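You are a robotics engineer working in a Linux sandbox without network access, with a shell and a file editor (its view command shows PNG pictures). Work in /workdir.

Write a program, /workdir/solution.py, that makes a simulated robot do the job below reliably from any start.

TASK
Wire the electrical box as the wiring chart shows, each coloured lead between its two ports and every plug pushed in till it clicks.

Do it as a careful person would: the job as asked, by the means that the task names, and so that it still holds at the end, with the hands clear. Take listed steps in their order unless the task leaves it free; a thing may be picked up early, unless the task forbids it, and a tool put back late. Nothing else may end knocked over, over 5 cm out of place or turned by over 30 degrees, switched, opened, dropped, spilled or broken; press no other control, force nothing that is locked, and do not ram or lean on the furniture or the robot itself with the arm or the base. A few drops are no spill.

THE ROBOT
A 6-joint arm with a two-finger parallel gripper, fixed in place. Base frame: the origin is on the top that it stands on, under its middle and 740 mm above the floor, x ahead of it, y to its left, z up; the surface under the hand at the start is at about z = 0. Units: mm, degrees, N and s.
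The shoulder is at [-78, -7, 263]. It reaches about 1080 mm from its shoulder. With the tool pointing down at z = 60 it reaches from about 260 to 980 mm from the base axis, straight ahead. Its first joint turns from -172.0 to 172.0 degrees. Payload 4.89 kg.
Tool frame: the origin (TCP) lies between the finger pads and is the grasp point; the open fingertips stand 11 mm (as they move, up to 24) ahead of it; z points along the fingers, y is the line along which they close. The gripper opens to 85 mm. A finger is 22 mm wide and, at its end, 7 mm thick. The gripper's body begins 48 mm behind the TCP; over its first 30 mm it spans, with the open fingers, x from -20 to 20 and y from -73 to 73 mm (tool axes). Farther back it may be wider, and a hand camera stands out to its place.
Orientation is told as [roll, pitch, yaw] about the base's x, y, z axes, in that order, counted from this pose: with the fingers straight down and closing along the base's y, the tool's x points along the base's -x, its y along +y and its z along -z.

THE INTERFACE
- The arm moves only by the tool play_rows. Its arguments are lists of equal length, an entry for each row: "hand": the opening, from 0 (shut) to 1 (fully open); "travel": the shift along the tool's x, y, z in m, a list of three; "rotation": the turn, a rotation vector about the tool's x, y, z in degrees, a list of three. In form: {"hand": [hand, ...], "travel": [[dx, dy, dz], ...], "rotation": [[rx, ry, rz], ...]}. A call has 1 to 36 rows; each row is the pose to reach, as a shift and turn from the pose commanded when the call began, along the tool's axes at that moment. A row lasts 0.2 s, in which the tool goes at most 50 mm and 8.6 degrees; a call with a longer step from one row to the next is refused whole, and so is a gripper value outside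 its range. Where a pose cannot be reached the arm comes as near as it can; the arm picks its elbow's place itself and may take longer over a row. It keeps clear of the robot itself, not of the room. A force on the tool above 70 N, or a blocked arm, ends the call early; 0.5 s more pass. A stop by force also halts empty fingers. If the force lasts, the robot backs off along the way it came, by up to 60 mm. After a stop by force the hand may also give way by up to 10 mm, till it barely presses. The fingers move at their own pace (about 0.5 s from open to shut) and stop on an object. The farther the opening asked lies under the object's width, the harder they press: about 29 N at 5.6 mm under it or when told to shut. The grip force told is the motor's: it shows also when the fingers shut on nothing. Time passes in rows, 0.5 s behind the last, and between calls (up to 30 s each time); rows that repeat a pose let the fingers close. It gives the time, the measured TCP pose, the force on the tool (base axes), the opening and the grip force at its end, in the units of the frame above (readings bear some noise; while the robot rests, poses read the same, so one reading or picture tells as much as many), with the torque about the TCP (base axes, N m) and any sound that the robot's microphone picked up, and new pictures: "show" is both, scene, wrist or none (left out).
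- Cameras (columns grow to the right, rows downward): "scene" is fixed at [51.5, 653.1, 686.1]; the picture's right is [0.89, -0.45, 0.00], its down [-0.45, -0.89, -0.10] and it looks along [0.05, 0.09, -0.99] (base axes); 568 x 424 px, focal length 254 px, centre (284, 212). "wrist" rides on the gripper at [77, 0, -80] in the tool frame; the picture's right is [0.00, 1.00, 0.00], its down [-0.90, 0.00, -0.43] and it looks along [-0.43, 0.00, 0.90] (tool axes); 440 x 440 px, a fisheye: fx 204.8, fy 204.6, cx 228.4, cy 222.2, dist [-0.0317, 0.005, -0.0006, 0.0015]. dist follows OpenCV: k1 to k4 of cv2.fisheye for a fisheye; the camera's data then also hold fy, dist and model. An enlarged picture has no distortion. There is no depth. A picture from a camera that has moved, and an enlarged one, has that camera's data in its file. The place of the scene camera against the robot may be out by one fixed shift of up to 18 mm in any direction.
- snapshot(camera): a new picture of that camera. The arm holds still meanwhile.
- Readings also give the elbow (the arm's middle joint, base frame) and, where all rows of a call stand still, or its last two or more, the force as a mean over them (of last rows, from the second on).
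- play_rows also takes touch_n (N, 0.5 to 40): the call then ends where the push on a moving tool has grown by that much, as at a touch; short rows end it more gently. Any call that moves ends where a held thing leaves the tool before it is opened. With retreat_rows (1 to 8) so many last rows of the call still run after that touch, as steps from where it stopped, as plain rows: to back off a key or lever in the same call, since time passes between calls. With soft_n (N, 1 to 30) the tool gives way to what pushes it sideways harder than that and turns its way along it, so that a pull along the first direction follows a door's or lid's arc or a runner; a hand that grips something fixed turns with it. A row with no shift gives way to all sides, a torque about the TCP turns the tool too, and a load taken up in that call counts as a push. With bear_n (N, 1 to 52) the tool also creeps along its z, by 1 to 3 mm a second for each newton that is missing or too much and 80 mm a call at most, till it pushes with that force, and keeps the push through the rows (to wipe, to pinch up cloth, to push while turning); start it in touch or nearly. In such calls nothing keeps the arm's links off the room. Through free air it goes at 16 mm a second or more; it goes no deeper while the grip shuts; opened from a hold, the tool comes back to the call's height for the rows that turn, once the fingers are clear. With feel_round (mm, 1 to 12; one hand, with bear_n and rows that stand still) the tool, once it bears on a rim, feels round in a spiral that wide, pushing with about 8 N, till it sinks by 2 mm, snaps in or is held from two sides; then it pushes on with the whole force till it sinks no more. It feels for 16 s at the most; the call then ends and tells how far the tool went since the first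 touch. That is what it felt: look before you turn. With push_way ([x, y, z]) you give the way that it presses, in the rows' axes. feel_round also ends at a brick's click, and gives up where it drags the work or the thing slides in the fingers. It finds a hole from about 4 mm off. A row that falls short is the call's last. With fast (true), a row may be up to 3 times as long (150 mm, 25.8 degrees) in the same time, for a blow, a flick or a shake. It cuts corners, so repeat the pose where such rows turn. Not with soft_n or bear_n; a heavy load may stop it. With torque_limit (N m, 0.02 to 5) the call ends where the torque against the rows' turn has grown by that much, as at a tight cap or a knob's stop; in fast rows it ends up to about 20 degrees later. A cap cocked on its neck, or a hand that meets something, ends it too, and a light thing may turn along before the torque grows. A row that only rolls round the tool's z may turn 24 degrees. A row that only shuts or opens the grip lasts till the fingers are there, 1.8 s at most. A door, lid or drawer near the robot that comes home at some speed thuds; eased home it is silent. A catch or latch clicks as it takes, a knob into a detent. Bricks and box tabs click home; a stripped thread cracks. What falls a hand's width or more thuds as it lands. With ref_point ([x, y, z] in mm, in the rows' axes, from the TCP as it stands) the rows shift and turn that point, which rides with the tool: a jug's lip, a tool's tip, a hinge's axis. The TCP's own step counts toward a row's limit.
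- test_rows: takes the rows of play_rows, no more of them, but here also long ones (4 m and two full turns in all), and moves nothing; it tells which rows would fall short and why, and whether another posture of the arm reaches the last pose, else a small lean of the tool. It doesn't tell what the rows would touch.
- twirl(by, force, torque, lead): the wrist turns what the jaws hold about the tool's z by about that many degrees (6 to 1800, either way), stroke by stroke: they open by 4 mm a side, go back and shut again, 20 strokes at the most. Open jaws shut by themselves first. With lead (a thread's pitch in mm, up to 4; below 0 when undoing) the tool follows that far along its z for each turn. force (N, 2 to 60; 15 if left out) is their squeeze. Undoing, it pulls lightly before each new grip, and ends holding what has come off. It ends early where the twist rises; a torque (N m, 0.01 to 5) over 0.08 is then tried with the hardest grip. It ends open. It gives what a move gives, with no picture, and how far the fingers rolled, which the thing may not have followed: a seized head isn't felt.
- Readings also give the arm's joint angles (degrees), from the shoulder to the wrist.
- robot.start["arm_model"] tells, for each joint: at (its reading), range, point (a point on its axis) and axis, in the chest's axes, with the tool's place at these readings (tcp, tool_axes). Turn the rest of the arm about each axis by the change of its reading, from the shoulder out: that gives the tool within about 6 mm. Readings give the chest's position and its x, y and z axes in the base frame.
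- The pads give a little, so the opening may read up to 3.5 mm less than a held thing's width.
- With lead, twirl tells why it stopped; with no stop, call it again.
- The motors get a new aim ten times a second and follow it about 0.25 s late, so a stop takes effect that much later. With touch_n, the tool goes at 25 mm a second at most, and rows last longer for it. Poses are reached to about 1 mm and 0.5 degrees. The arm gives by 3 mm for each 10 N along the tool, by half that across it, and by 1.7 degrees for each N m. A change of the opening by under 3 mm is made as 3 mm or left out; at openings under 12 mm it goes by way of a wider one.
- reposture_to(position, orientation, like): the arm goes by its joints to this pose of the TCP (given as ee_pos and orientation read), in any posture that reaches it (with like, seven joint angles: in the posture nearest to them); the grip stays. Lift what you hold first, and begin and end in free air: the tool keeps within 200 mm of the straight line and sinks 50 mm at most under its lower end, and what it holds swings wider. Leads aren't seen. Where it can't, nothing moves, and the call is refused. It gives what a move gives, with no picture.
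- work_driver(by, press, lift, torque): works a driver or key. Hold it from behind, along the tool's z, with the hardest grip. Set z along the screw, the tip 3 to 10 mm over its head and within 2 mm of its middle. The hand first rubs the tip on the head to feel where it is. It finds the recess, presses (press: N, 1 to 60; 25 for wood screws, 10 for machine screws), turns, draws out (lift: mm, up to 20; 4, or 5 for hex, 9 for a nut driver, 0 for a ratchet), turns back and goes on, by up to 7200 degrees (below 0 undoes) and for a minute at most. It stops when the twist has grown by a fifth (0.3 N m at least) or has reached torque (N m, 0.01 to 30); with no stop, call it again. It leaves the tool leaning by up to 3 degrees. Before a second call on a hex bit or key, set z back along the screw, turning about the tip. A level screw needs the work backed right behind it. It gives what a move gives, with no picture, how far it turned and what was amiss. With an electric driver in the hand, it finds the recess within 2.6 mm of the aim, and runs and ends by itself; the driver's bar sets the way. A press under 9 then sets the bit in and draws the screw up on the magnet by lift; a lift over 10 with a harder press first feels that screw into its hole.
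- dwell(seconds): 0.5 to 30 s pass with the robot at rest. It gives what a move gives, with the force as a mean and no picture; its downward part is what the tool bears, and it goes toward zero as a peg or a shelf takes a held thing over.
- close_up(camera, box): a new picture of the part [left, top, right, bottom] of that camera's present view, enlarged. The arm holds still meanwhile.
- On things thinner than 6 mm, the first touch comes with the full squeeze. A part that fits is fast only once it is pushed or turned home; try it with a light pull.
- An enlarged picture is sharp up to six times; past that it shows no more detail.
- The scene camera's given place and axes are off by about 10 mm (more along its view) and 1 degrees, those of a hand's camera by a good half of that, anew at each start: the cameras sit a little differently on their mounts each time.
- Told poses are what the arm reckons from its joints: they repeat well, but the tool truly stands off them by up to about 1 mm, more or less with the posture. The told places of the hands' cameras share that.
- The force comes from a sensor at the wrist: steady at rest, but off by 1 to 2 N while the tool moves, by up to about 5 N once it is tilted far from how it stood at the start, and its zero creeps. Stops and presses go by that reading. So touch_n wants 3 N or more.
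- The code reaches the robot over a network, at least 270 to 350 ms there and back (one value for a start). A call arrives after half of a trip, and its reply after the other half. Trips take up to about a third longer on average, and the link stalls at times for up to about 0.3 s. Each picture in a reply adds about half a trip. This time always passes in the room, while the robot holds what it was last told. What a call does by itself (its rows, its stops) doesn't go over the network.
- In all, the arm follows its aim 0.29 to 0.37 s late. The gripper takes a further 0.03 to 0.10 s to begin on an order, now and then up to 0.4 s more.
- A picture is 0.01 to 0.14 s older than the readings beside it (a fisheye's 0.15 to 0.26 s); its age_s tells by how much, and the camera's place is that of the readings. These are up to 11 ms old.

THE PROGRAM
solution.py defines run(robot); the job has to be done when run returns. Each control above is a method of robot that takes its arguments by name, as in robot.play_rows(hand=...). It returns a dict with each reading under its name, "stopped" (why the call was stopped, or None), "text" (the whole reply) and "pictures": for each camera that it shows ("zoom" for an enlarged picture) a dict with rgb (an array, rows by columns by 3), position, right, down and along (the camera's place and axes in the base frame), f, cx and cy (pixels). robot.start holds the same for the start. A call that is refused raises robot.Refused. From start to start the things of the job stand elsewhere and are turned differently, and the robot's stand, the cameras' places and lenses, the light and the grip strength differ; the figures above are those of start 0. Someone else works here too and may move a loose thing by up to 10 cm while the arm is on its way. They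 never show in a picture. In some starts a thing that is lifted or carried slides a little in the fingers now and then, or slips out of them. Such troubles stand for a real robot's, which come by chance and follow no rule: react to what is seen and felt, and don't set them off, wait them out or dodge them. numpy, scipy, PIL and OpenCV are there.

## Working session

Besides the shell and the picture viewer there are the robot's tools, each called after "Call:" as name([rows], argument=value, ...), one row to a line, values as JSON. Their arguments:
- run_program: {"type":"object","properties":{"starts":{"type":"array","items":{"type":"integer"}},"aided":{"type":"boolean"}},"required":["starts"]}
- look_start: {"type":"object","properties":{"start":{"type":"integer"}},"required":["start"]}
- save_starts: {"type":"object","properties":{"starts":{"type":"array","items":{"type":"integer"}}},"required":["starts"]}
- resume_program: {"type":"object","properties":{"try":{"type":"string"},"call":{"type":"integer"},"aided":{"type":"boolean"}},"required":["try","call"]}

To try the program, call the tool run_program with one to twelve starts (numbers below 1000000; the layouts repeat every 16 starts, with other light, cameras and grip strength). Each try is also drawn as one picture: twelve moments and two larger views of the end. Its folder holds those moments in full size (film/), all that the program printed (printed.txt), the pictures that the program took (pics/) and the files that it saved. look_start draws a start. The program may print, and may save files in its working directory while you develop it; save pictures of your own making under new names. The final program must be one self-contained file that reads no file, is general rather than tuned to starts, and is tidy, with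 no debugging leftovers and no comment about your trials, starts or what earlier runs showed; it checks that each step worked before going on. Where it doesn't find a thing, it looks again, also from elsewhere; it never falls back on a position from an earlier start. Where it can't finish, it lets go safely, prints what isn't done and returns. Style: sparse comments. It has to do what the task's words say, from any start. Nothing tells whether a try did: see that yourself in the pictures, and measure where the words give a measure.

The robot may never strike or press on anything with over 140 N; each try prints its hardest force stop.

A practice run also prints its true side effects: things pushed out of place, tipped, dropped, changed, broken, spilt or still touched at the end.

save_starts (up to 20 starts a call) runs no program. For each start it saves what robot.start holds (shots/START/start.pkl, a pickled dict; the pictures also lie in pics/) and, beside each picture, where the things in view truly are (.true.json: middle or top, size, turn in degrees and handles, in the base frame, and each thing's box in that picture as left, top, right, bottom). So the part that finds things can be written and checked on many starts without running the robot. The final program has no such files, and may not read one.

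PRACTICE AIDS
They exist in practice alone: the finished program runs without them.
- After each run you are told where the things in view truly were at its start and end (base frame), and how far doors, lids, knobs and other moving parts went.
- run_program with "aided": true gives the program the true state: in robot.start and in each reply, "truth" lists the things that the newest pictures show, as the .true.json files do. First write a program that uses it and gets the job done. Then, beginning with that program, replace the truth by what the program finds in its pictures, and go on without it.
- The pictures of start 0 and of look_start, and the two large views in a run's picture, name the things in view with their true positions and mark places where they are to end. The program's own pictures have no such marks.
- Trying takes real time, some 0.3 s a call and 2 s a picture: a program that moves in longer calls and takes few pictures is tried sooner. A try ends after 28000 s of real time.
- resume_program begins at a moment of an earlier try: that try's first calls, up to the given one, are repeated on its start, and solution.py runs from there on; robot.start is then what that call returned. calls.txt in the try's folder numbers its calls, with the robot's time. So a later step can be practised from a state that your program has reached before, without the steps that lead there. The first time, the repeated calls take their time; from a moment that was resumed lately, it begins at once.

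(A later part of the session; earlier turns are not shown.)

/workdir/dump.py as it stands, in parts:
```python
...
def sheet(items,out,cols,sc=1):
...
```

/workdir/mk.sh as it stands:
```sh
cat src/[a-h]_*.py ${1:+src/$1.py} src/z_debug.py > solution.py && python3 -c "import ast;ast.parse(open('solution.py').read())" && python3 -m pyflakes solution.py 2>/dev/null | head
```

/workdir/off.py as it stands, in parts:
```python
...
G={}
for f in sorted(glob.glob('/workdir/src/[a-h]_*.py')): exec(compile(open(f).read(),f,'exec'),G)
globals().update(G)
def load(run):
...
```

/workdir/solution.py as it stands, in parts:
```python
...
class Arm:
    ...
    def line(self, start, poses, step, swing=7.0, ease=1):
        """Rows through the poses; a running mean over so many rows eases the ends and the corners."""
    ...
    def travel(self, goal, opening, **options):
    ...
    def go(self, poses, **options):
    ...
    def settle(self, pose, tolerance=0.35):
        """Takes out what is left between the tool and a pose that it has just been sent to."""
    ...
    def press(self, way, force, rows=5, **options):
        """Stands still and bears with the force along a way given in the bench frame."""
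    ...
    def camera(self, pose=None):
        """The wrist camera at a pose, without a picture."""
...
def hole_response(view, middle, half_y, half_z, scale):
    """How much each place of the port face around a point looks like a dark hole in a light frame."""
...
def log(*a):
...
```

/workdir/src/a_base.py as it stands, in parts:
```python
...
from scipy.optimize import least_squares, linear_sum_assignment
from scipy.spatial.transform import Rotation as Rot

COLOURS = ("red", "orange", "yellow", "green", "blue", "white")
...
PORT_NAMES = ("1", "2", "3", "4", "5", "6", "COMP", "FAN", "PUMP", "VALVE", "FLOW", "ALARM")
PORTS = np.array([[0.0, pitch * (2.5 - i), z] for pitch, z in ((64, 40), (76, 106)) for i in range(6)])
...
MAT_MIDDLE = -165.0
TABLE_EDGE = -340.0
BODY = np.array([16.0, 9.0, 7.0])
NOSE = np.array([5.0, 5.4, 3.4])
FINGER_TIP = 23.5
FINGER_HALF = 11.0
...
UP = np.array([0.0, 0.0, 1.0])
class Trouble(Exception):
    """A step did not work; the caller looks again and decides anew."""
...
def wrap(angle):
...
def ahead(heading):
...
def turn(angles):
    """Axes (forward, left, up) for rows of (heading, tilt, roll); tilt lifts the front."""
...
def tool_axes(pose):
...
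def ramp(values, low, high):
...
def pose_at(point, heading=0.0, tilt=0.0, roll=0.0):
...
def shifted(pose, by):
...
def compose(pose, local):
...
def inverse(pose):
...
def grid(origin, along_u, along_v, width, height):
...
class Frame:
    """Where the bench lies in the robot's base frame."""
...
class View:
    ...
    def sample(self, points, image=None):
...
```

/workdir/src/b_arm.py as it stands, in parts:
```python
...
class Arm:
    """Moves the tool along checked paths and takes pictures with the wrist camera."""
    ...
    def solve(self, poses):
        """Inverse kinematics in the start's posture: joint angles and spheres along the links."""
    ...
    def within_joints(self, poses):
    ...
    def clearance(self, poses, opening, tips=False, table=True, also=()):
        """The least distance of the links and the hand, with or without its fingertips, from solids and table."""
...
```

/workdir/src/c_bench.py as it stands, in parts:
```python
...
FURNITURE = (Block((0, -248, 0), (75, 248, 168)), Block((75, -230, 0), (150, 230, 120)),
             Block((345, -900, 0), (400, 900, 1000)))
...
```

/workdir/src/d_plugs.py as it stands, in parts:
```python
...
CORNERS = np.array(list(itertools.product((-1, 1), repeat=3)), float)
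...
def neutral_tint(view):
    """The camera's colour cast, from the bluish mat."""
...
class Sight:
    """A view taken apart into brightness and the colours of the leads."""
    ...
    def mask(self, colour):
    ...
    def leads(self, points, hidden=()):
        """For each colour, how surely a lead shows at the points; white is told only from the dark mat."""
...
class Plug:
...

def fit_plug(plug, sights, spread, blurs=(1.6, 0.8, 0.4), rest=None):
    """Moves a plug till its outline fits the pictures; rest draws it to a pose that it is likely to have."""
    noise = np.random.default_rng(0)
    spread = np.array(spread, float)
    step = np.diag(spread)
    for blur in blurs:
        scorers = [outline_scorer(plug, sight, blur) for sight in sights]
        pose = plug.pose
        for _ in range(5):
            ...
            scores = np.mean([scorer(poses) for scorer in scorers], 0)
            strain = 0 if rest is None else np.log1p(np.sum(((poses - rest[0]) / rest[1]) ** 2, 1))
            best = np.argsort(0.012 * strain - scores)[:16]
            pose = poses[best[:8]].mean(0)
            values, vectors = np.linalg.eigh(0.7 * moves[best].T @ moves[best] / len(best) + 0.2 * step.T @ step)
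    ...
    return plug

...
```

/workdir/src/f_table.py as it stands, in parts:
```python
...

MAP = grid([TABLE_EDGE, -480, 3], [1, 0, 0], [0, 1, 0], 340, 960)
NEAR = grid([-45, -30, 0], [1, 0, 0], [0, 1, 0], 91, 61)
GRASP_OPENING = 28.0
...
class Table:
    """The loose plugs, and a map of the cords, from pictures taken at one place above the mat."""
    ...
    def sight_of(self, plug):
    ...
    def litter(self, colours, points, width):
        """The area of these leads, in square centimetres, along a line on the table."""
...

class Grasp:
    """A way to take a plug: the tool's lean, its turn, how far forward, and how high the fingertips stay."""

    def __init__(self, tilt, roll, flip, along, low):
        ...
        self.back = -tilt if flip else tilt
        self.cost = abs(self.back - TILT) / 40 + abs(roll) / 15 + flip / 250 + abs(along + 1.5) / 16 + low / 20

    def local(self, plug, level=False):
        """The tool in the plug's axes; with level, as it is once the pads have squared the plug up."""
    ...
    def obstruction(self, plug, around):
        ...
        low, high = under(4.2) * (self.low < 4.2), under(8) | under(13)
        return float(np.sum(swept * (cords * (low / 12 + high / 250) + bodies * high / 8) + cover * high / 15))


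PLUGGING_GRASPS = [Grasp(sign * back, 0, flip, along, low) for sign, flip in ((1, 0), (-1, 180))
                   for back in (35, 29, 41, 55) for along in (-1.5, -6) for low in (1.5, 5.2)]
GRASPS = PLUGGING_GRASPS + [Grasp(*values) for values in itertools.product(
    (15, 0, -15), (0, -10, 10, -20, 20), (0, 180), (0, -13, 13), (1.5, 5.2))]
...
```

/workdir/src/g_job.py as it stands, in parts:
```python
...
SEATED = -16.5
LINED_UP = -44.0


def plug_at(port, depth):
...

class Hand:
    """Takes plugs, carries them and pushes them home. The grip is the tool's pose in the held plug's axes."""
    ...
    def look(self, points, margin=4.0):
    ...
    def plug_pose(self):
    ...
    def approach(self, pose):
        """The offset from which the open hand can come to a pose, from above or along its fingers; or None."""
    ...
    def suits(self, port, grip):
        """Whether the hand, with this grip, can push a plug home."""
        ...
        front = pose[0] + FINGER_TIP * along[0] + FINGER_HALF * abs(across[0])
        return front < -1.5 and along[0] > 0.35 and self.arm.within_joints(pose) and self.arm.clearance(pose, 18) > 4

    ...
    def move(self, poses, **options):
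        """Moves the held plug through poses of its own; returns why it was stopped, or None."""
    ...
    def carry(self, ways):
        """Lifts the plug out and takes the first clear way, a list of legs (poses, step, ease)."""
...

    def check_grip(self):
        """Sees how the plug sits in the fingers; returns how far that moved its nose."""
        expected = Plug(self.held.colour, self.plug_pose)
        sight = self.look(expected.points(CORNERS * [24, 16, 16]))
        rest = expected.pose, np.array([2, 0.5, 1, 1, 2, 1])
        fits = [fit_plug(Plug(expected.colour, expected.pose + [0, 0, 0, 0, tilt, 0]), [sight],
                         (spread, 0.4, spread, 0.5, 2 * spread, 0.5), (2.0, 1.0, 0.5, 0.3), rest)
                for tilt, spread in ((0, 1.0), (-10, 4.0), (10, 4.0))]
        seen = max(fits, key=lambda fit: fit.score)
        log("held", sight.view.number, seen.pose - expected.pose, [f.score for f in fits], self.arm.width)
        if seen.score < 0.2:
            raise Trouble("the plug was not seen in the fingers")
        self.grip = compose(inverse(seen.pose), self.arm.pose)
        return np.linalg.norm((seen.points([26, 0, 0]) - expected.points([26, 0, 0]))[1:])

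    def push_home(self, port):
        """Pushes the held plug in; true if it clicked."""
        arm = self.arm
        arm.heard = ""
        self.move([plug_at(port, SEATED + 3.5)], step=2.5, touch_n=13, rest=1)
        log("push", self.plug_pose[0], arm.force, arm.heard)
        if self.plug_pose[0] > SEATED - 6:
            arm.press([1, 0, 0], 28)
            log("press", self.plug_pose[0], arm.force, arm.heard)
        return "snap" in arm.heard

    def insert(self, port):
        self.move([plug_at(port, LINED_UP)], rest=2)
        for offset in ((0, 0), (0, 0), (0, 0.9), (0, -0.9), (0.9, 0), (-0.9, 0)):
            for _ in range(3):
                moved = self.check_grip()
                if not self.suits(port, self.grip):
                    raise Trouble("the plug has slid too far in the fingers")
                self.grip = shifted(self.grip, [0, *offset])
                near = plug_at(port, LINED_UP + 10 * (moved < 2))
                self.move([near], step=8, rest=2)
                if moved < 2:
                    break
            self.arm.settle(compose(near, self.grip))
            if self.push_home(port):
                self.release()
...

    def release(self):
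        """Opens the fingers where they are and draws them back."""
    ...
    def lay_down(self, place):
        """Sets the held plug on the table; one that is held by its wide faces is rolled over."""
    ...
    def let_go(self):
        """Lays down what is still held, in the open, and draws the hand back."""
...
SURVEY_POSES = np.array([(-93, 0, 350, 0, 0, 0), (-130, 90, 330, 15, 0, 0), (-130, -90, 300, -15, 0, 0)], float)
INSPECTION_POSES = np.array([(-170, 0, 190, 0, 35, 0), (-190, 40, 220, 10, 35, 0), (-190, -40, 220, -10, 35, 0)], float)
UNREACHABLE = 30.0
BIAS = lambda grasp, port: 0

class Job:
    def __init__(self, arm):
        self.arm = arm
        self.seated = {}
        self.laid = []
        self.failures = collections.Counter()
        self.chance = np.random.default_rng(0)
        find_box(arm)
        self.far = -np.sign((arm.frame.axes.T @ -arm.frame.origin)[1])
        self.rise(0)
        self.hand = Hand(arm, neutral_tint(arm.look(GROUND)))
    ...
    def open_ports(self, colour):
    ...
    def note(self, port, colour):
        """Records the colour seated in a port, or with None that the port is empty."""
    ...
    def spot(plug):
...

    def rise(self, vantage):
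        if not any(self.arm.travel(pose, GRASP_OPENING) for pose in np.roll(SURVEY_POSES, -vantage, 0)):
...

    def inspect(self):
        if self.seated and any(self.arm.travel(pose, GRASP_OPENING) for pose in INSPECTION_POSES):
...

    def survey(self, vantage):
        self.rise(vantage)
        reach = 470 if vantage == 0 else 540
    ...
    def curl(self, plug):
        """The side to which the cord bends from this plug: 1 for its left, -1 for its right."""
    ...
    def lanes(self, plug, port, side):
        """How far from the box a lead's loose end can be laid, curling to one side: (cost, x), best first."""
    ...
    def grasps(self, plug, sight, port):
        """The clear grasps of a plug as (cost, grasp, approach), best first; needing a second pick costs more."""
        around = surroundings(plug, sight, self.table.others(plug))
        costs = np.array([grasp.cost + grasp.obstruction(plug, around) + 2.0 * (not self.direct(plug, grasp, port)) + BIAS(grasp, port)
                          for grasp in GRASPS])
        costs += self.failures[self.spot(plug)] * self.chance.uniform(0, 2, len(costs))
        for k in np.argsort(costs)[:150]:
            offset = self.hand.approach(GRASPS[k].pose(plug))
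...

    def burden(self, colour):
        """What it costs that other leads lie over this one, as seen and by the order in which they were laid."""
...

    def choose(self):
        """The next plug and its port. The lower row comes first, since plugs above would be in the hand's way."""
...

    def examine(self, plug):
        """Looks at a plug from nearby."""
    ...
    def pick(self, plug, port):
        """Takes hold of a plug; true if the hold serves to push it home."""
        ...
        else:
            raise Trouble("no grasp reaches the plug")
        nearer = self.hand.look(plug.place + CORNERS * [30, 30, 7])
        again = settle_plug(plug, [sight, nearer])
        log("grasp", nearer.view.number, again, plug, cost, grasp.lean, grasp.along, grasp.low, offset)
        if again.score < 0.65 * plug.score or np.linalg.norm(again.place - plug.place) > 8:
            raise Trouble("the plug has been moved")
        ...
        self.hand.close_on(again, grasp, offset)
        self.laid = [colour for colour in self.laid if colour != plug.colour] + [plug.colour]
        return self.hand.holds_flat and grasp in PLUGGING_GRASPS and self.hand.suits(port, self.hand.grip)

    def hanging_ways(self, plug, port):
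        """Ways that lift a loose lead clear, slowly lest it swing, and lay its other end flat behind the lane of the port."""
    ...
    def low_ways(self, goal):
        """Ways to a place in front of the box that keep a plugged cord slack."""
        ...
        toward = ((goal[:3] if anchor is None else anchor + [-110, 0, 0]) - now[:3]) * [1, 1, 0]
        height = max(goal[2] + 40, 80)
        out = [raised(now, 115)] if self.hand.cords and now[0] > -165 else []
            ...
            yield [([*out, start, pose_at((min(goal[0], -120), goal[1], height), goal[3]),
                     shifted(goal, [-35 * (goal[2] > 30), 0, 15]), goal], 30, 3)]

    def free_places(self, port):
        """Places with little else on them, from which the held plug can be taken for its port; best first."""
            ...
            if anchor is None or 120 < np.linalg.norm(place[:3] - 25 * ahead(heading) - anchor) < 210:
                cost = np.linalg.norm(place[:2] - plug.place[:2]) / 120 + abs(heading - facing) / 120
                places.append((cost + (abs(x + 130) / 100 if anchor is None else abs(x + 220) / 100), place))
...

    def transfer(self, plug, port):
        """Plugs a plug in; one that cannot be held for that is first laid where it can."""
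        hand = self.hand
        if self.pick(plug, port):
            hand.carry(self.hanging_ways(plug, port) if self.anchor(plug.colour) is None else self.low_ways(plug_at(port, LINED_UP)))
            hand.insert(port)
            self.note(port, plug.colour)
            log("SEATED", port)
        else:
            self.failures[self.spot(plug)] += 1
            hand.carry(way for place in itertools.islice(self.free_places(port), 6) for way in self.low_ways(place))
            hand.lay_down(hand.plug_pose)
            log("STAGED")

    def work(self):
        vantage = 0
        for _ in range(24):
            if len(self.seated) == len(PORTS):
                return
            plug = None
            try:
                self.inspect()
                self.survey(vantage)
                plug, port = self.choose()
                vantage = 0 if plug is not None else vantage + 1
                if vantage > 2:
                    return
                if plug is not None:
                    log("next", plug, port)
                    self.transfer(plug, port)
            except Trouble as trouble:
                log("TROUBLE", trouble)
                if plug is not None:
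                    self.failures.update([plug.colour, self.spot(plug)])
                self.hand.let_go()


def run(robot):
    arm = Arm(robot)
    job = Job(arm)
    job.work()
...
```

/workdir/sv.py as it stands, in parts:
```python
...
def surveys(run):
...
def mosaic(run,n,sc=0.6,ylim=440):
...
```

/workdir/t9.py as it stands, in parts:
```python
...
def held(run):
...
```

View /workdir/v/t.png

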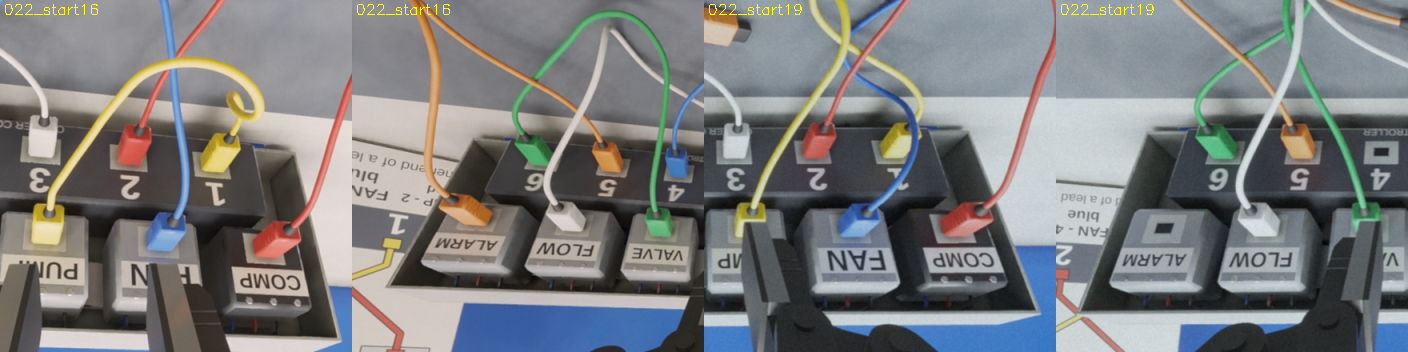

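```bash
cd /workdir && grep -E "CAL|chart|carry" runs/022_start19/log.txt | grep -v "390.0" | cut -c1-170 | head -14; awk '$2>181.0 && $2<192' runs/022_start19/calls.txt | awk '{print $3}' | uniq -c; cat > fake.py <<'EOF'
from off import *
class R:
    class Refused(Exception): pass
    def __init__(s,k): s.start=pickle.load(open(f'/workdir/shots/{k}/start.pkl','rb'))
def fake(run,k):
    d=pickle.load(open(f'/workdir/runs/{run}/look012.pkl','rb'))
    a=Arm(R(k)); a.frame=Frame(*d['frame']); a.mount=d['mount']; a.solids=list(FURNITURE); return a
EOF
python3 - <<'EOF'
from fake import *
a=fake('022_start19',3)
for p in ((13.6,-417,7,12),(2.8,-366,7,12),(-40,-340,80,12),(-130,-280,80,12),(-130,-200,30,12),(-130,-100,30,12),(-130,100,30,12)):
    pl=Plug(5,pose_at(p[:3],p[3]))
    for t in (-15,0):
        g=Grasp(t,0,0,0,1.5); pose=compose(pl.pose,g.local(pl,True))
        print(p,t,a.solve(pose)[0][0].round(0),a.within_joints(pose),round(a.clearance(pose,18)))
print(a.ranges.T)
EOF
```

```text
27s CAL [600.9 -218.7 0.61 -90.0] [-1.58 -0.89 -7.6 -0.62 0.66 -0.14] 0.16
36s chart [1 6 4 11 0 8 5 9 3 7 2 10] [155.0 -484.0 95.0]
182s TROUBLE there is no way to carry the plug
309s carry [-72.2 -141.6 80.0 35.6] [-130.0 120.0 80.0 35.0] [-130.0 120.0 45.0 35.0] [-130.0 120.0 30.0 35.0]
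348s carry [-110.9 -179.5 80.0 -56.4] [-130.0 -240.0 80.0 -56.0] [-130.0 -240.0 45.0 -56.0] [-130.0 -240.0 30.0 -56.0]
450s TROUBLE there is no way to carry the plug
495s TROUBLE there is no way to carry the plug
594s TROUBLE there is no way to carry the plug
638s TROUBLE there is no way to carry the plug
680s TROUBLE there is no way to carry the plug
721s carry [-68.3 -247.1 80.0 12.5] [-120.0 20.0 80.0 12.0] [-100.0 20.0 45.0 12.0] [-100.0 20.0 30.0 12.0]
829s carry [-155.8 108.9 80.0 163.1] [-250.0 -20.0 80.0 163.0] [-250.0 -20.0 45.0 163.0] [-250.0 -20.0 30.0 163.0]
876s carry [-215.5 -28.0 100.0 -155.9] [-120.0 114.0 146.0 0.00] [-79.0 114.0 121.0 0.00] [-44.0 114.0 106.0 0.00]
935s carry [-193.7 181.6 100.0 104.3] [-120.0 190.0 146.0 0.00] [-79.0 190.0 121.0 0.00] [-44.0 190.0 106.0 0.00]
     15 s
(13.6, -417, 7, 12) -15 [-89.  17. 151. -11.] True 20
(13.6, -417, 7, 12) 0 [-93.  22. 163. -15.] True 19
(2.8, -366, 7, 12) -15 [-80.  18. 149.  -2.] True 20
(2.8, -366, 7, 12) 0 [-80.  21. 160.  -2.] True 19
(-40, -340, 80, 12) -15 [-73.  -2. 149.   5.] True 24
(-40, -340, 80, 12) 0 [-72.  -7. 159.   6.] True 43
(-130, -280, 80, 12) -15 [-55.  -3. 150.  23.] True 46
(-130, -280, 80, 12) 0 [-48.  -6. 158.  30.] True 77
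(-130, -200, 30, 12) -15 [-44.  17. 142.  33.] True 38
(-130, -200, 30, 12) 0 [-37.  17. 148.  41.] True 42
(-130, -100, 30, 12) -15 [-35.  25. 127.  42.] True 38
(-130, -100, 30, 12) 0 [-29.  24. 132.  49.] True 42
(-130, 100, 30, 12) -15 [-25.  42.  93.  52.] True 38
(-130, 100, 30, 12) 0 [-20.  40.  99.  58.] True 42
[[-170.  -95.    0.    2.  -66. -170. -175.]
 [ 170.  112.    0.  164.  273.  170.  175.]]
```

```bash
cd /workdir && python3 - <<'EOF'
def sub(path, old, new):
    s=open(path).read()
    assert s.count(old)==1, (path, old, s.count(old))
    open(path,'w').write(s.replace(old,new))
def between(path, a, b, new):
    s=open(path).read(); i=s.index(a); j=s.index(b,i) if b else len(s)
    open(path,'w').write(s[:i]+new+s[j:])
sub('src/a_base.py','from scipy.spatial.transform','from scipy.sparse.csgraph import dijkstra\nfrom scipy.spatial.transform')
f='src/f_table.py'
sub(f,'cover * high / 15','cover * high / 3')
sub(f,'''

class Grasp:''','''
    def cord_holds(self, colour, anchor):
        """Clear, straight places of a cord as (point, heading towards its loose end, length from the anchor); best first."""
        own = self.masks[colour].astype(np.uint8)
        bodies = cv2.morphologyEx(own, cv2.MORPH_OPEN, np.ones((10, 10)))
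        room = cv2.distanceTransform(1 - (bodies | np.delete(self.masks, colour, 0).any(0)), cv2.DIST_L2, 3)
        cells = MAP[own > 0]
        if len(cells) < 60:
            return []
        picked = np.unique(cells // 7, axis=0, return_index=True)[1]
        points, room = cells[picked], room[own > 0][picked]
        gaps = np.linalg.norm(points[:, None] - points, axis=2)
        start = np.linalg.norm(points - ([MAT_MIDDLE, 0, 0] if anchor is None else anchor), axis=1)
        lengths = start.min() + dijkstra(gaps * (gaps < 35), indices=start.argmin())
        holds = []
        for k in np.flatnonzero((room > 17) & np.isfinite(lengths)):
            near = cells[np.linalg.norm(cells - points[k], axis=1) < 18]
            _, spread, axes = np.linalg.svd(near - near.mean(0), full_matrices=False)
            if len(near) > 60 and spread[1] < 0.3 * spread[0] and (anchor is None or lengths[k] > 130):
                onward = (points - points[k])[gaps[k] < 18] @ axes[0] @ (lengths[gaps[k] < 18] - lengths[k])
                way = axes[0] * math.copysign(1, onward)
                worth = min(room[k], 28) + (-0.05 if anchor is None else 0.15) * lengths[k]
                holds.append((worth, near.mean(0), math.degrees(math.atan2(way[1], way[0])), lengths[k]))
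        return [hold[1:] for hold in sorted(holds, key=lambda hold: -hold[0])]


class Grasp:''')
g='src/g_job.py'
between(g,'    def check_grip','    def release','''    def check_grip(self):
        """Sees how the plug sits in the fingers; returns how far that moved its nose."""
        expected = Plug(self.held.colour, self.plug_pose)
        sight = self.look(expected.points(CORNERS * [24, 16, 16]))
        sight.chroma *= ramp(sight.light - np.percentile(sight.light, 90), -1.15, -0.85)
        from_above = sight.view.place[0] > expected.place[0] - 40
        freedom = np.array([2, 0.5, 0.3, 1, 0.4, 1] if from_above else [2, 0.5, 1, 1, 2, 1])
        fits = [fit_plug(Plug(expected.colour, expected.pose + [0, 0, 0, 0, tilt, 0]), [sight],
                         (spread, 0.4, spread, 0.5, 2 * spread, 0.5), (2.0, 1.0, 0.5, 0.3), (expected.pose, freedom))
                for tilt, spread in ((0, 1.0), (-10, 4.0), (10, 4.0))]
        seen = max(fits, key=lambda fit: fit.score - strain(fit.pose, expected.pose, freedom) / 2)
        log("held", sight.view.number, seen.pose - expected.pose, [f.score for f in fits], self.arm.width)
        if seen.score < 0.2:
            raise Trouble("the plug was not seen in the fingers")
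        self.grip = compose(inverse(seen.pose), self.arm.pose)
        return np.linalg.norm((seen.points([26, 0, 0]) - expected.points([26, 0, 0]))[1:])

    def push_home(self, port, offset=0.0):
        """Pushes the held plug in; true if it clicked."""
        arm = self.arm
        arm.heard = ""
        self.move([shifted(plug_at(port, SEATED + 3.5), offset)], step=2.5, touch_n=13, rest=1)
        log("push", self.plug_pose[0], arm.force, arm.heard)
        if self.plug_pose[0] > SEATED - 6:
            arm.press([1, 0, 0], 28)
            log("press", self.plug_pose[0], arm.force, arm.heard)
        return "snap" in arm.heard

    def insert(self, port):
        """Lines the plug up and pushes; where it meets the rim, tries a little to each side."""
        for offset in np.pad(SEARCH, ((0, 0), (1, 0))):
            for _ in range(3):
                self.move([before(port)], step=8, rest=2)
                moved = self.check_grip()
                if not self.suits(port, self.grip):
                    raise Trouble("the plug has slid too far in the fingers")
                if moved < 2:
                    break
            near = shifted(plug_at(port, -34), offset)
            self.move([near], step=8, rest=2)
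            self.arm.settle(compose(near, self.grip))
            if self.push_home(port, offset):
                self.release()
                return
            self.move([near], step=6)
        raise Trouble("the plug did not go in")

    def press_again(self, plug, port):
        """Takes a plug that stands out of its port and pushes it home."""
        for grasp in PLUGGING_GRASPS:
            grip = grasp.local(plug, True)
            pose = compose(plug.pose, grip)
            if self.suits(port, grip) and self.arm.travel(shifted(pose, -45 * tool_axes(pose)[:, 2]), GRASP_OPENING, then=[pose]):
                self.arm.go([pose], step=5, touch_n=6)
                self.arm.grip(0)
                self.held, self.grip = plug, grip
                self.push_home(port)
                self.release()
                return
        raise Trouble("no grasp reaches the plug in its port")

    def take_cord(self, colour, pose):
        """Pinches a cord that lies below the hand."""
        points = pose[:3] * [1, 1, 0] + grid([-8, -12, 3], [1, 0, 0], [0, 1, 0], 17, 25) @ turn(pose[3:]).T
        across = self.look(points, 10).leads(points)[colour].mean(1)
        if not 2 < across.sum() < 12:
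            raise Trouble("the cord is not where it was")
        self.arm.go([shifted(pose, (np.average(np.arange(25), weights=across) - 12) * ahead(pose[3] + 90))], step=5, touch_n=6)
        self.arm.grip(0)
        log("cord", across.sum(), self.arm.width)
        if not 0.8 < self.arm.width < 8:
            raise Trouble("the fingers did not close on the cord")

''')
sub(g,'''LINED_UP = -44.0
''','''SEARCH = ((0, 0), (0, 1.2), (0, -1.2), (1.2, 0), (-1.2, 0), (0, 2.5), (0, -2.5))
''')
sub(g,'''class Hand:''','''def before(port):
    """Where a plug waits to go in: a little high, so that it hides the hole from the camera."""
    return shifted(plug_at(port, -44), 7.5 * UP)


class Hand:''')
s=open(g).read().replace('plug_at(port, LINED_UP)','before(port)'); open(g,'w').write(s)
sub(g,'along[0] > 0.35','along[0] > 0.2')
sub(g,'shifted(goal, [-35 * (goal[2] > 30), 0, 15])','shifted(goal, [-35 * (goal[2] > 30), 0, 10])')
sub(g,'height = max(goal[2] + 40, 80)','height = max(goal[2] + 30, 80)')
d='src/d_plugs.py'
sub(d,'''            strain = 0 if rest is None else np.log1p(np.sum(((poses - rest[0]) / rest[1]) ** 2, 1))
            best = np.argsort(0.012 * strain - scores)[:16]
''','''            best = np.argsort((0 if rest is None else strain(poses, *rest)) - scores)[:16]
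''')
sub(d,'''def fit_plug(''','''def strain(poses, likely, freedom):
    return 0.012 * np.log1p(np.sum(((poses - likely) / freedom) ** 2, -1))


def fit_plug(''')
sub(f,'''for sign, flip in ((1, 0), (-1, 180))
                   for back in (35, 29, 41, 55) for along''','''for sign, flip in ((1, 0), (-1, 180))
                   for back in (35, 29, 41, 55) for along''')
sub(f,'flip / 250','flip / 180')
between(g,'INSPECTION_POSES','class Job','''INSPECTION_POSES = np.array([(-93, 0, 220, 0, 0, 0), (-110, 30, 250, 8, 0, 0), (-110, -30, 250, -8, 0, 0)], float)
TOP_FACE = grid([-12, -5, BODY[2]], [4, 0, 0], [0, 5, 0], 7, 3)
HOPELESS = 14.0
ROUNDS = 60
PATIENCE = 12


''')
between(g,'        self.seated = {}','        find_box','''        self.seated = {}
        self.tried = set()
        self.laid = []
        self.failures = collections.Counter()
''')
between(g,'    def inspect','    def survey','''    def inspect(self, vantage):
        """Sees which ports hold their plugs; returns those plugs that stand out further than the others, by port."""
        if not self.tried:
            return {}
        self.visit(INSPECTION_POSES, vantage)
        fits = {}
        for ports in ([port for port in sorted(self.tried) if side * PORTS[port, 1] > 0] for side in (1, -1)):
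            sight = self.hand.look(PORTS[ports, None] + [-15, 0, 0] + CORNERS * [32, 20, 10]) if ports else None
            for port in ports:
                colour = int(np.argwhere(self.wiring == port)[0, 0])
                fit = fit_plug(Plug(colour, plug_at(port, SEATED)), [sight], (3, 0.4, 0, 0, 0, 0), (2.5, 1.5, 0.7))
                shown = sight.view.sample(fit.points(TOP_FACE), sight.mask(colour)).mean()
                there = shown > 0.3 and hole_response(sight.view, PORTS[port], 2, 2, 4)[0].max() < 0.75
                if not there and port in self.seated: log("GONE", port, shown, sight.view.number)
                self.note(port, colour if there else None)
                fits[port] = fit
        depths = {port: fits[port].place[0] for port in self.seated}
        log("inspect", *[f"{port}:{depth - SEATED:.1f}" for port, depth in sorted(depths.items())])
        usual = np.median([SEATED + 0.5, *depths.values()])
        return {port: fits[port] for port, depth in depths.items() if depth < usual - 1.6 and self.failures["port", port] < 2}

''')
between(g,'    def rise','    def inspect','''    def visit(self, poses, vantage):
        if not any(self.arm.travel(pose, GRASP_OPENING) for pose in np.roll(poses, -vantage, 0)):
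            raise Trouble("there is no way to a place above the mat")

''')
s=open(g).read().replace('self.rise(0)','self.visit(SURVEY_POSES, 0)').replace('self.rise(vantage)','self.visit(SURVEY_POSES, vantage)'); open(g,'w').write(s)
sub(g,''' + BIAS(grasp, port)
                          for grasp in GRASPS])
        costs += self.failures[self.spot(plug)] * self.chance.uniform(0, 2, len(costs))
''','''
                          + 0.8 * self.failures[plug.colour, grasp.lean] for grasp in GRASPS])
''')
between(g,'    def choose','    def examine','''    def due(self):
        """The next port of each lead that is to be filled now; plugs in the upper row would bar the hand from the lower."""
        ports = {colour: self.open_ports(colour)[0] for colour in range(len(COLOURS))
                 if self.open_ports(colour) and self.failures[colour] < PATIENCE}
        return {colour: port for colour, port in ports.items() if port < 6} or ports

    def choose(self):
        """The plug that is best taken next, or None."""
        due, options = self.due(), []
        for plug in [plug for plug in self.table.plugs if plug.colour in due]:
            port = due[plug.colour]
            cost = next(self.grasps(plug, self.table.sight_of(plug), port), (HOPELESS,))[0] + 3 * max(0, 0.8 - plug.score)
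            cost += 3.0 * self.failures[self.spot(plug)]
            if cost < HOPELESS:
                cost += self.burden(plug.colour) + 0.5 * self.failures[plug.colour]
                if self.anchor(plug.colour) is None:
                    side = self.curl(plug)
                    cost += self.lanes(plug, port, side)[0][0]
                    cost += 0.4 * sum(0 < side * (PORTS[other, 1] - PORTS[port, 1]) < 130 for other in due.values())
                options.append((cost, plug))
        log("costs", [(COLOURS[p.colour], c, self.burden(p.colour)) for c, p in options])
        return min(options, key=lambda option: option[0], default=(0, None))[1]

''')
sub(g,'''            raise Trouble("no grasp reaches the plug")
''','''            raise Trouble("no grasp reaches the plug")
        self.failures[plug.colour, grasp.lean] += 1
        if cost > HOPELESS:
            raise Trouble("other leads lie on the plug")
''')
sub(g,'''        self.laid = [colour for colour in self.laid if colour != plug.colour] + [plug.colour]
''','''        self.on_top(plug.colour)
''')
sub(g,'''    def burden(''','''    def on_top(self, colour):
        self.laid = [other for other in self.laid if other != colour] + [colour]

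    def burden(''')
sub(g,'plug.place[:2]) / 120 + abs(heading','plug.place[:2]) / 75 + abs(heading')
between(g,'    def transfer',None,'''    def transfer(self, plug, port):
        """Plugs a plug in; one that cannot be held for that is first laid where it can."""
        hand = self.hand
        if self.pick(plug, port):
            hand.carry(self.hanging_ways(plug, port) if self.anchor(plug.colour) is None else self.low_ways(before(port)))
            self.tried.add(port)
            hand.insert(port)
            self.note(port, plug.colour)
            for key in [key for key in self.failures if np.ravel(np.array(key, object))[0] == plug.colour]:
                del self.failures[key]
            log("SEATED", port)
        else:
            hand.carry(way for place in itertools.islice(self.free_places(port), 6) for way in self.low_ways(place))
            hand.lay_down(hand.plug_pose)
            log("STAGED")

    def drags(self, colour, pose, heading, length):
        """Ways to draw a cord, held at a length from its anchor, so that its loose end comes onto the open mat; best first."""
        anchor, options = self.anchor(colour), []
        strangers = [other for other in range(len(COLOURS)) if other != colour]
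        for x, y in itertools.product(range(-130, -251, -30), range(-300, 301, 30)):
            goal = np.array([x, y, pose[2] + 3])
            way = np.linalg.norm(goal - pose[:3])
            if anchor is None:
                options.append((way / 100 + abs(x - MAT_MIDDLE) / 60 + max(0, abs(y) - 200) / 30, goal, 0.0))
            elif 0.7 * min(length, 230) < np.linalg.norm(goal - anchor) < 0.88 * length:
                outward = math.degrees(math.atan2(y - anchor[1], x - anchor[0]))
                outward += 30 * math.copysign(1, anchor[1] - y)
                end = goal + np.clip(LEAD_LENGTH - length, 40, 110) * ahead(outward)
                cost = way / 150 + abs(end[0] + 235) / 25 + max(0, abs(end[1]) - 260) / 25
                options.append((cost + 0.3 * self.table.litter(strangers, [goal, end], 50), goal, np.clip(wrap(outward - heading), -70, 70)))
        for _, goal, swing in sorted(options, key=lambda option: option[0]):
            if np.linalg.norm(goal - pose[:3]) > 60:
                goal = pose_at(goal, pose[3] + swing)
                yield [shifted((4 * pose + goal) / 5, 45 * UP), shifted(goal, 45 * UP), goal]

    def tug(self, colour):
        """Draws a lead into the open by its cord, where its plug is hidden or out of reach."""
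        arm, holds = self.arm, self.table.cord_holds(colour, self.anchor(colour))
        for (point, heading, length), flip in itertools.product(holds[2 * self.failures[colour, "tug"]::2][:12] + holds[:4], (0, 180)):
            pose = pose_at([*point[:2], FINGER_TIP + 1], heading + flip)
            offset = self.hand.approach(pose)
            ways = () if offset is None else itertools.islice(self.drags(colour, pose, heading, length), 4)
            for way in ways:
                clear = arm.clearance(arm.line(pose, way, 15.0), GRASP_OPENING, also=self.hand.cords) > 4
                if clear and arm.travel(shifted(pose, offset), GRASP_OPENING, then=[pose, *way]):
                    log("TUG", COLOURS[colour], pose, length, way[-1])
                    self.failures[colour, "tug"] += 1
                    self.hand.take_cord(colour, pose)
                    arm.go(way, step=12, ease=3, rest=1)
                    self.hand.release()
                    self.on_top(colour)
                    return
        raise Trouble("no part of the cord can be taken")

    def step(self, vantage):
        """Does the next thing that the pictures call for; returns the vantage to look from next, or None at the end."""
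        for port, plug in self.inspect(vantage).items():
            log("PROUD", port, plug, vantage)
            if vantage:
                self.failures["port", port] += 1
                self.hand.press_again(plug, port)
            return 0 if vantage else 1
        due = self.due()
        if not due:
            return None
        self.survey(vantage)
        plug = self.choose()
        if plug is not None:
            log("next", plug, due[plug.colour])
            self.failures.update([plug.colour, self.spot(plug)])
            self.transfer(plug, due[plug.colour])
        elif vantage == 0:
            return 1 + sum(self.failures[colour] for colour in due) % 2
        else:
            colour = min(due, key=lambda colour: self.failures[colour] + self.burden(colour))
            self.failures[colour] += 2
            self.tug(colour)
        return 0

    def work(self):
        vantage = 0
        for _ in range(ROUNDS):
            try:
                vantage = self.step(vantage)
            except (Trouble, self.arm.robot.Refused) as trouble:
                log("TROUBLE", trouble)
                self.hand.let_go()
                vantage = 0
            if vantage is None:
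                break
        self.visit(SURVEY_POSES, 0)


def run(robot):
    job = None
    try:
        job = Job(Arm(robot))
        job.work()
    except (Trouble, robot.Refused) as trouble:
        print("Stopped:", trouble)
    if job is None:
        print("Not done: no lead is plugged in.")
        return
    job.survey(0)  # debug
    missing = [f"{COLOURS[colour]} in {PORT_NAMES[port]}" for colour in range(len(COLOURS)) for port in job.open_ports(colour)]
    print("Not done: " + ", ".join(missing) if missing else "All six leads are plugged in as the chart shows.")
''')
sub('src/a_base.py','FINGER_TIP = 23.5','LEAD_LENGTH = 300.0\nFINGER_TIP = 23.5')
EOF
sh mk.sh; grep -n "UNREACHABLE\|LINED_UP\|chance" solution.py; cat > t12.py <<'EOF'
from fake import *
from sv import surveys,mosaic
from dump import sheet
import sys
def table(run,k,wanted=[1]*6):
    n=surveys(run)[k][1]; tint=neutral_tint(look(run,12))
    S=[Sight(look(run,n+i),tint) for i in range(3)]
    return Table(S,[(135,470),(-165,165),(-470,-135)],wanted,[],list(FURNITURE),lambda p:0),n
W=np.array([1,6,4,11,0,8,5,9,3,7,2,10]).reshape(6,2)
if __name__=='__main__':
  items=[]
  for run,k,c,anch in (('021_start16',7,2,1),('022_start19',23,1,1),('022_start19',5,5,0),('022_start19',12,4,0)):
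    T,n=table(run,k); a=PORTS[W[c][0]]+[-40,0,0] if anch else None
    H=T.cord_holds(c,a); im=mosaic(run,n,0.8)
    print(run,k,len(H),[(h[0][:2].round().tolist(),round(h[1]),round(h[2])) for h in H[:3]])
    for i,(p,h,l) in enumerate(H[:10]):
        q=lambda p:(int((440-p[1])*0.8),int((40-p[0])*0.8))
        cv2.arrowedLine(im,q(p),q(p+20*ahead(h)),(255,0,255) if i else (0,0,0),1)
    items.append((run,im))
  sheet(items,'v/t.png',2,1)
EOF
python3 t12.py
```

```text
021_start16 7 74 [([-338.0, 469.0], 90, 654), ([-338.0, 466.0], 90, 647), ([-338.0, 462.0], 90, 640)]
022_start19 23 2 [([-173.0, -126.0], 91, 191), ([-173.0, -126.0], 91, 189)]
022_start19 5 31 [([-70.0, -381.0], 9, 389), ([-69.0, -380.0], 8, 391), ([-69.0, -381.0], 9, 395)]
022_start19 12 0 []
```

View /workdir/v/t.png

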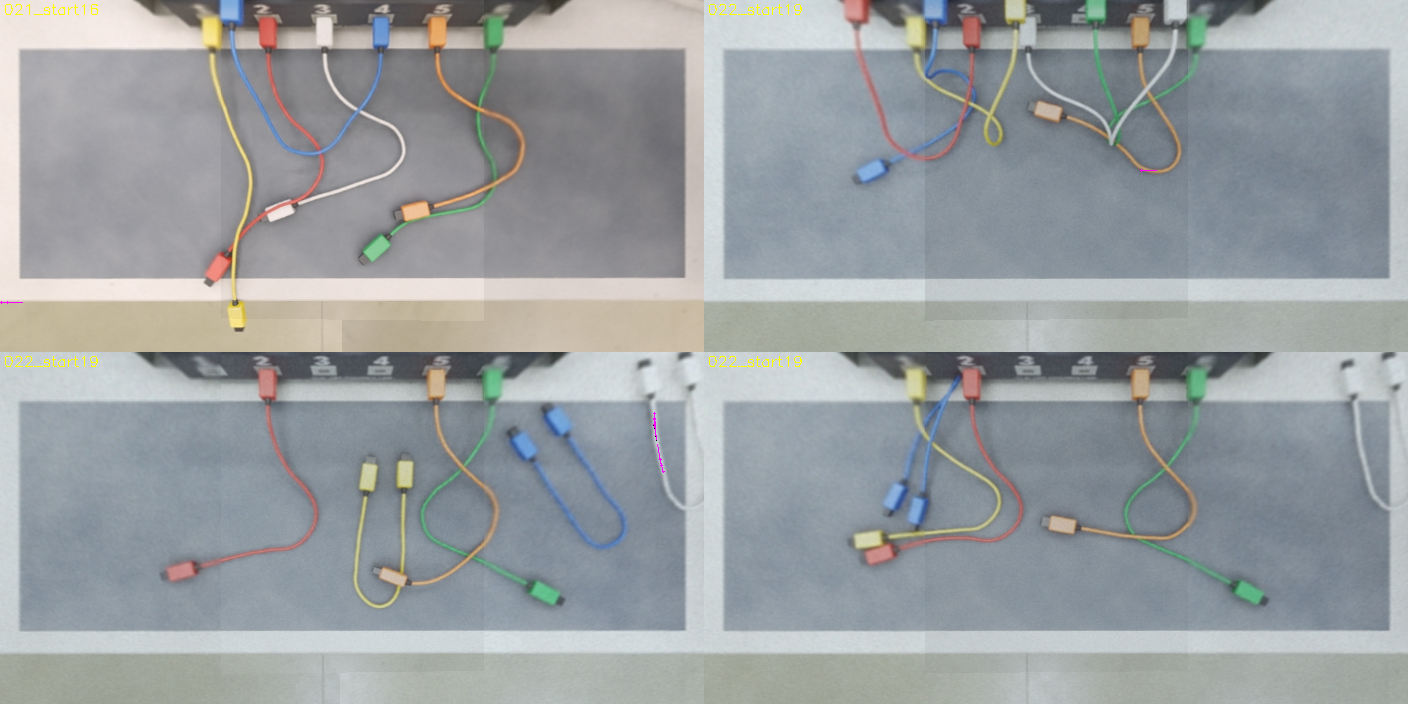

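```bash
cd /workdir && cat > ed.py <<'EOF'
def sub(path, old, new):
    s=open(path).read()
    assert s.count(old)==1, (path, old, s.count(old))
    open(path,'w').write(s.replace(old,new))
def between(path, a, b, new):
    s=open(path).read(); i=s.index(a); j=s.index(b,i) if b else len(s)
    open(path,'w').write(s[:i]+new+s[j:])
A,B,C,D,E,F,G=['/workdir/src/'+n+'.py' for n in 'a_base b_arm c_bench d_plugs e_chart f_table g_job'.split()]
EOF
python3 - <<'EOF'
from ed import *
sub(F,'MAP = grid([TABLE_EDGE, -480, 3], [1, 0, 0], [0, 1, 0], 340, 960)','MAP = grid([TABLE_EDGE + 10, -480, 3], [1, 0, 0], [0, 1, 0], 330, 960)')
sub(F,'(room > 17) & np.isfinite(lengths)','(room > 13) & np.isfinite(lengths)')
sub(F,'(anchor is None or lengths[k] > 130)','(anchor is None or 130 < lengths[k] < LEAD_LENGTH)')
sub(F,'worth = min(room[k], 28)','worth = min(room[k], 24)')
sub(G,'ahead(pose[3] + 90))], step=5, touch_n=6)','ahead(pose[3] + 90))], step=5, opening=18, touch_n=6)')
open('src/x_force.py','w').write('''
_lanes = Job.lanes
def lanes(self, plug, port, side):
    if plug.colour in (2, 3) and self.mode == 0: return [(_lanes(self, plug, port, side)[0][0], -325)]
    return _lanes(self, plug, port, side)
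Job.lanes = lanes
_due = Job.due
def due(self):
    self.mode = int(self.far > 0)
    if self.mode == 1:
        ports = {c: self.open_ports(c)[0] for c in range(6) if self.open_ports(c) and c != 4 and self.failures[c] < PATIENCE}
        if ports: return {c: p for c, p in ports.items() if p < 6} or ports
    return _due(self)
Job.due = due
_push = Hand.push_home
_done = set()
def push(self, port, offset=0.0):
    ok = _push(self, port, offset)
    if ok and port in (1, 9) and port not in _done:
        _done.add(port)
        self.move([plug_at(port, SEATED - 6)], step=2, rest=2); log("PULLED", self.plug_pose, self.arm.force)
    return ok
Hand.push_home = push
''')
EOF
sh mk.sh x_force; python3 t12.py; grep -h CAL runs/02[012]_*/log.txt | cut -c1-40 | sort -u | head -8
```

```text
021_start16 7 33 [([-203.0, 128.0], 173, 208), ([-210.0, 130.0], 171, 214), ([-200.0, 128.0], 174, 206)]
022_start19 23 5 [([-173.0, -126.0], 91, 191), ([-173.0, -126.0], 91, 189), ([-172.0, -132.0], 101, 185)]
022_start19 5 31 [([-70.0, -381.0], 9, 389), ([-69.0, -380.0], 8, 391), ([-69.0, -381.0], 9, 395)]
022_start19 12 0 []
25s CAL [219.4 598.6 0.73 -0.04] [-6.9 1
26s CAL [220.0 599.9 0.66 -0.06] [1.55 1
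26s CAL [220.0 600.0 0.81 -0.05] [1.68 1
26s CAL [220.1 599.9 0.67 -0.05] [1.58 1
27s CAL [600.9 -218.7 0.61 -90.0] [-1.58
28s CAL [599.9 -218.8 0.24 -90.0] [2.3 -
28s CAL [600.0 -218.8 0.22 -90.0] [2.3 -
28s CAL [649.1 168.9 0.82 90.0] [0.01 -4
```

Call:
run_program(starts=[16,22,19,25])

```text
start 16: the program ran to its end; ended at 1486 s after 973 calls; force stops 0; side effects: none; picture: runs/025_start16/film.png
truly, at the start (base frame, mm): green lead middle [96.0, 807.0, 3.0]; green plug middle [192.0, 818.0, 7.0], turned -82.0 degrees; green plug middle [199.0, 766.0, 7.0], turned -82.0 degrees; red lead middle [-41.0, 712.0, 3.0]; red plug middle [39.0, 783.0, 7.0], turned -62.0 degrees; red plug middle [63.0, 737.0, 7.0], turned -62.0 degrees; orange lead middle [72.0, 682.0, 3.0]; orange plug middle [174.0, 715.0, 7.0], turned -86.0 degrees; orange plug middle [178.0, 663.0, 7.0], turned -86.0 degrees; yellow lead middle [83.0, 548.0, 3.0]; yellow plug middle [189.0, 553.0, 7.0], turned -102.0 degrees; yellow plug middle [179.0, 502.0, 7.0], turned -102.0 degrees; blue lead middle [32.0, 446.0, 3.0]; blue plug middle [139.0, 457.0, 7.0], turned -98.0 degrees; blue plug middle [131.0, 406.0, 7.0], turned -98.0 degrees; white lead middle [-32.0, 356.0, 3.0]
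truly, at the end (base frame, mm): green lead middle [156.0, 535.0, 35.0]; green plug middle [209.0, 562.0, 105.0], turned -90.0 degrees; green plug middle [209.0, 440.0, 40.0], turned -90.0 degrees; red lead middle [116.0, 754.0, 45.0]; red plug middle [209.0, 790.0, 106.0], turned -90.0 degrees; red plug middle [209.0, 696.0, 40.0], turned -90.0 degrees; orange lead middle [132.0, 440.0, 37.0]; orange plug middle [209.0, 410.0, 106.0], turned -90.0 degrees; orange plug middle [209.0, 504.0, 40.0], turned -89.0 degrees; yellow lead middle [130.0, 683.0, 40.0]; yellow plug middle [209.0, 760.0, 40.0], turned -89.0 degrees; yellow plug middle [209.0, 638.0, 106.0], turned -90.0 degrees; blue lead middle [118.0, 649.0, 48.0]; blue plug middle [209.0, 714.0, 106.0], turned -90.0 degrees; blue plug middle [209.0, 568.0, 40.0], turned -90.0 degrees; white lead middle [130.0, 546.0, 45.0]
All six leads are plugged in as the chart shows.

start 22: the program ran to its end; ended at 1359 s after 1112 calls; force stops 0; side effects: none; picture: runs/025_start22/film.png
truly, at the start (base frame, mm): green lead middle [309.0, 60.0, 3.0]; green plug middle [318.0, 167.0, 7.0], turned -19.0 degrees; green plug middle [367.0, 150.0, 7.0], turned -19.0 degrees; red lead middle [494.0, -37.0, 3.0]; red plug middle [425.0, 46.0, 7.0], turned 26.0 degrees; red plug middle [472.0, 68.0, 7.0], turned 26.0 degrees; orange lead middle [582.0, 17.0, 3.0]; orange plug middle [592.0, 123.0, 7.0], turned -19.0 degrees; orange plug middle [641.0, 106.0, 7.0], turned -19.0 degrees; yellow lead middle [741.0, -22.0, 3.0]; yellow plug middle [704.0, 78.0, 7.0], turned 6.0 degrees; yellow plug middle [755.0, 84.0, 7.0], turned 6.0 degrees; blue lead middle [889.0, -39.0, 3.0]; blue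 plug middle [825.0, 47.0, 7.0], turned 23.0 degrees; blue plug middle [873.0, 67.0, 7.0], turned 23.0 degrees; white lead middle [888.0, 58.0, 4.0]
truly, at the end (base frame, mm): green lead middle [727.0, 74.0, 49.0]; green plug middle [688.0, 159.0, 106.0], turned -180.0 degrees; green plug middle [810.0, 159.0, 40.0], turned -1.0 degrees; red lead middle [494.0, 90.0, 42.0]; red plug middle [554.0, 159.0, 40.0], turned 1.0 degrees; red plug middle [460.0, 159.0, 106.0], turned 1.0 degrees; orange lead middle [800.0, 62.0, 52.0]; orange plug middle [746.0, 159.0, 40.0], turned 0.0 degrees; orange plug middle [840.0, 159.0, 106.0], turned 0.0 degrees; yellow lead middle [553.0, 64.0, 52.0]; yellow plug middle [490.0, 159.0, 40.0], turned 0.0 degrees; yellow plug middle [612.0, 159.0, 106.0], turned 0.0 degrees; blue lead middle [573.0, 120.0, 20.0]; blue plug middle [681.0, 159.0, 40.0], turned -3.0 degrees; blue plug middle [539.0, 130.0, 9.0], turned -14.0 degrees; white lead middle [701.0, 82.0, 47.0]
Not done: yellow in PUMP, green in VALVE, blue in FAN

start 19: the program ran to its end; ended at 1047 s after 733 calls; force stops 0; side effects: none; picture: runs/025_start19/film.png
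truly, at the start (base frame, mm): green lead middle [913.0, -106.0, 3.0]; green plug middle [872.0, -206.0, 7.0], turned 144.0 degrees; green plug middle [830.0, -175.0, 7.0], turned 144.0 degrees; red lead middle [831.0, 21.0, 3.0]; red plug middle [811.0, -84.0, 7.0], turned 155.0 degrees; red plug middle [764.0, -62.0, 7.0], turned 155.0 degrees; orange lead middle [716.0, -39.0, 3.0]; orange plug middle [738.0, -144.0, 7.0], turned 178.0 degrees; orange plug middle [686.0, -142.0, 7.0], turned 178.0 degrees; yellow lead middle [565.0, -8.0, 3.0]; yellow plug middle [587.0, -113.0, 7.0], turned 178.0 degrees; yellow plug middle [535.0, -111.0, 7.0], turned 178.0 degrees; blue lead middle [310.0, -76.0, 3.0]; blue plug middle [392.0, -146.0, 7.0], turned -145.0 degrees; blue plug middle [349.0, -176.0, 7.0], turned -145.0 degrees; white lead middle [188.0, -131.0, 3.0]
truly, at the end (base frame, mm): green lead middle [515.0, -146.0, 43.0]; green plug middle [562.0, -207.0, 106.0], turned 178.0 degrees; green plug middle [440.0, -209.0, 40.0], turned 180.0 degrees; red lead middle [743.0, -111.0, 54.0]; red plug middle [790.0, -209.0, 106.0], turned -180.0 degrees; red plug middle [696.0, -209.0, 40.0], turned -180.0 degrees; orange lead middle [444.0, -122.0, 49.0]; orange plug middle [410.0, -209.0, 106.0], turned 180.0 degrees; orange plug middle [504.0, -209.0, 40.0], turned -180.0 degrees; yellow lead middle [695.0, -130.0, 44.0]; yellow plug middle [638.0, -209.0, 105.0], turned 179.0 degrees; yellow plug middle [760.0, -209.0, 40.0], turned -179.0 degrees; blue lead middle [649.0, -131.0, 54.0]; blue plug middle [568.0, -209.0, 40.0], turned 180.0 degrees; blue plug middle [714.0, -209.0, 106.0], turned -179.0 degrees; white lead middle [545.0, -131.0, 44.0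]
All six leads are plugged in as the chart shows.

start 25: the program ran to its end; ended at 1052 s after 719 calls; force stops 0; side effects: none; picture: runs/025_start25/film.png
truly, at the start (base frame, mm): green lead middle [581.0, 489.0, 3.0]; green plug middle [662.0, 422.0, 7.0], turned -139.0 degrees; green plug middle [623.0, 388.0, 7.0], turned -139.0 degrees; red lead middle [476.0, 576.0, 3.0]; red plug middle [534.0, 485.0, 7.0], turned -162.0 degrees; red plug middle [484.0, 469.0, 7.0], turned -162.0 degrees; orange lead middle [418.0, 374.0, 3.0]; orange plug middle [525.0, 368.0, 7.0], turned -107.0 degrees; orange plug middle [509.0, 319.0, 7.0], turned -107.0 degrees; yellow lead middle [330.0, 229.0, 3.0]; yellow plug middle [407.0, 155.0, 7.0], turned -148.0 degrees; yellow plug middle [363.0, 127.0, 7.0], turned -148.0 degrees; blue lead middle [406.0, 278.0, 3.0]; blue plug middle [509.0, 247.0, 7.0], turned -121.0 degrees; blue plug middle [482.0, 202.0, 7.0], turned -121.0 degrees; white lead middle [118.0, 280.0, 2.0]
truly, at the end (base frame, mm): green lead middle [458.0, 223.0, 60.0]; green plug middle [510.0, 214.0, 106.0], turned 45.0 degrees; green plug middle [424.0, 128.0, 40.0], turned -136.0 degrees; red lead middle [564.0, 407.0, 56.0]; red plug middle [671.0, 375.0, 106.0], turned -135.0 degrees; red plug middle [605.0, 309.0, 40.0], turned -135.0 degrees; orange lead middle [364.0, 193.0, 52.0]; orange plug middle [403.0, 107.0, 106.0], turned -135.0 degrees; orange plug middle [469.0, 173.0, 40.0], turned -135.0 degrees; yellow lead middle [544.0, 375.0, 55.0]; yellow plug middle [564.0, 268.0, 106.0], turned -135.0 degrees; yellow plug middle [650.0, 354.0, 40.0], turned -135.0 degrees; blue lead middle [405.0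, 277.0, 3.0]; blue plug middle [509.0, 246.0, 7.0], turned -121.0 degrees; blue plug middle [482.0, 202.0, 7.0], turned -121.0 degrees; white lead middle [443.0, 260.0, 46.0]
Not done: blue in 4, blue in FAN
```

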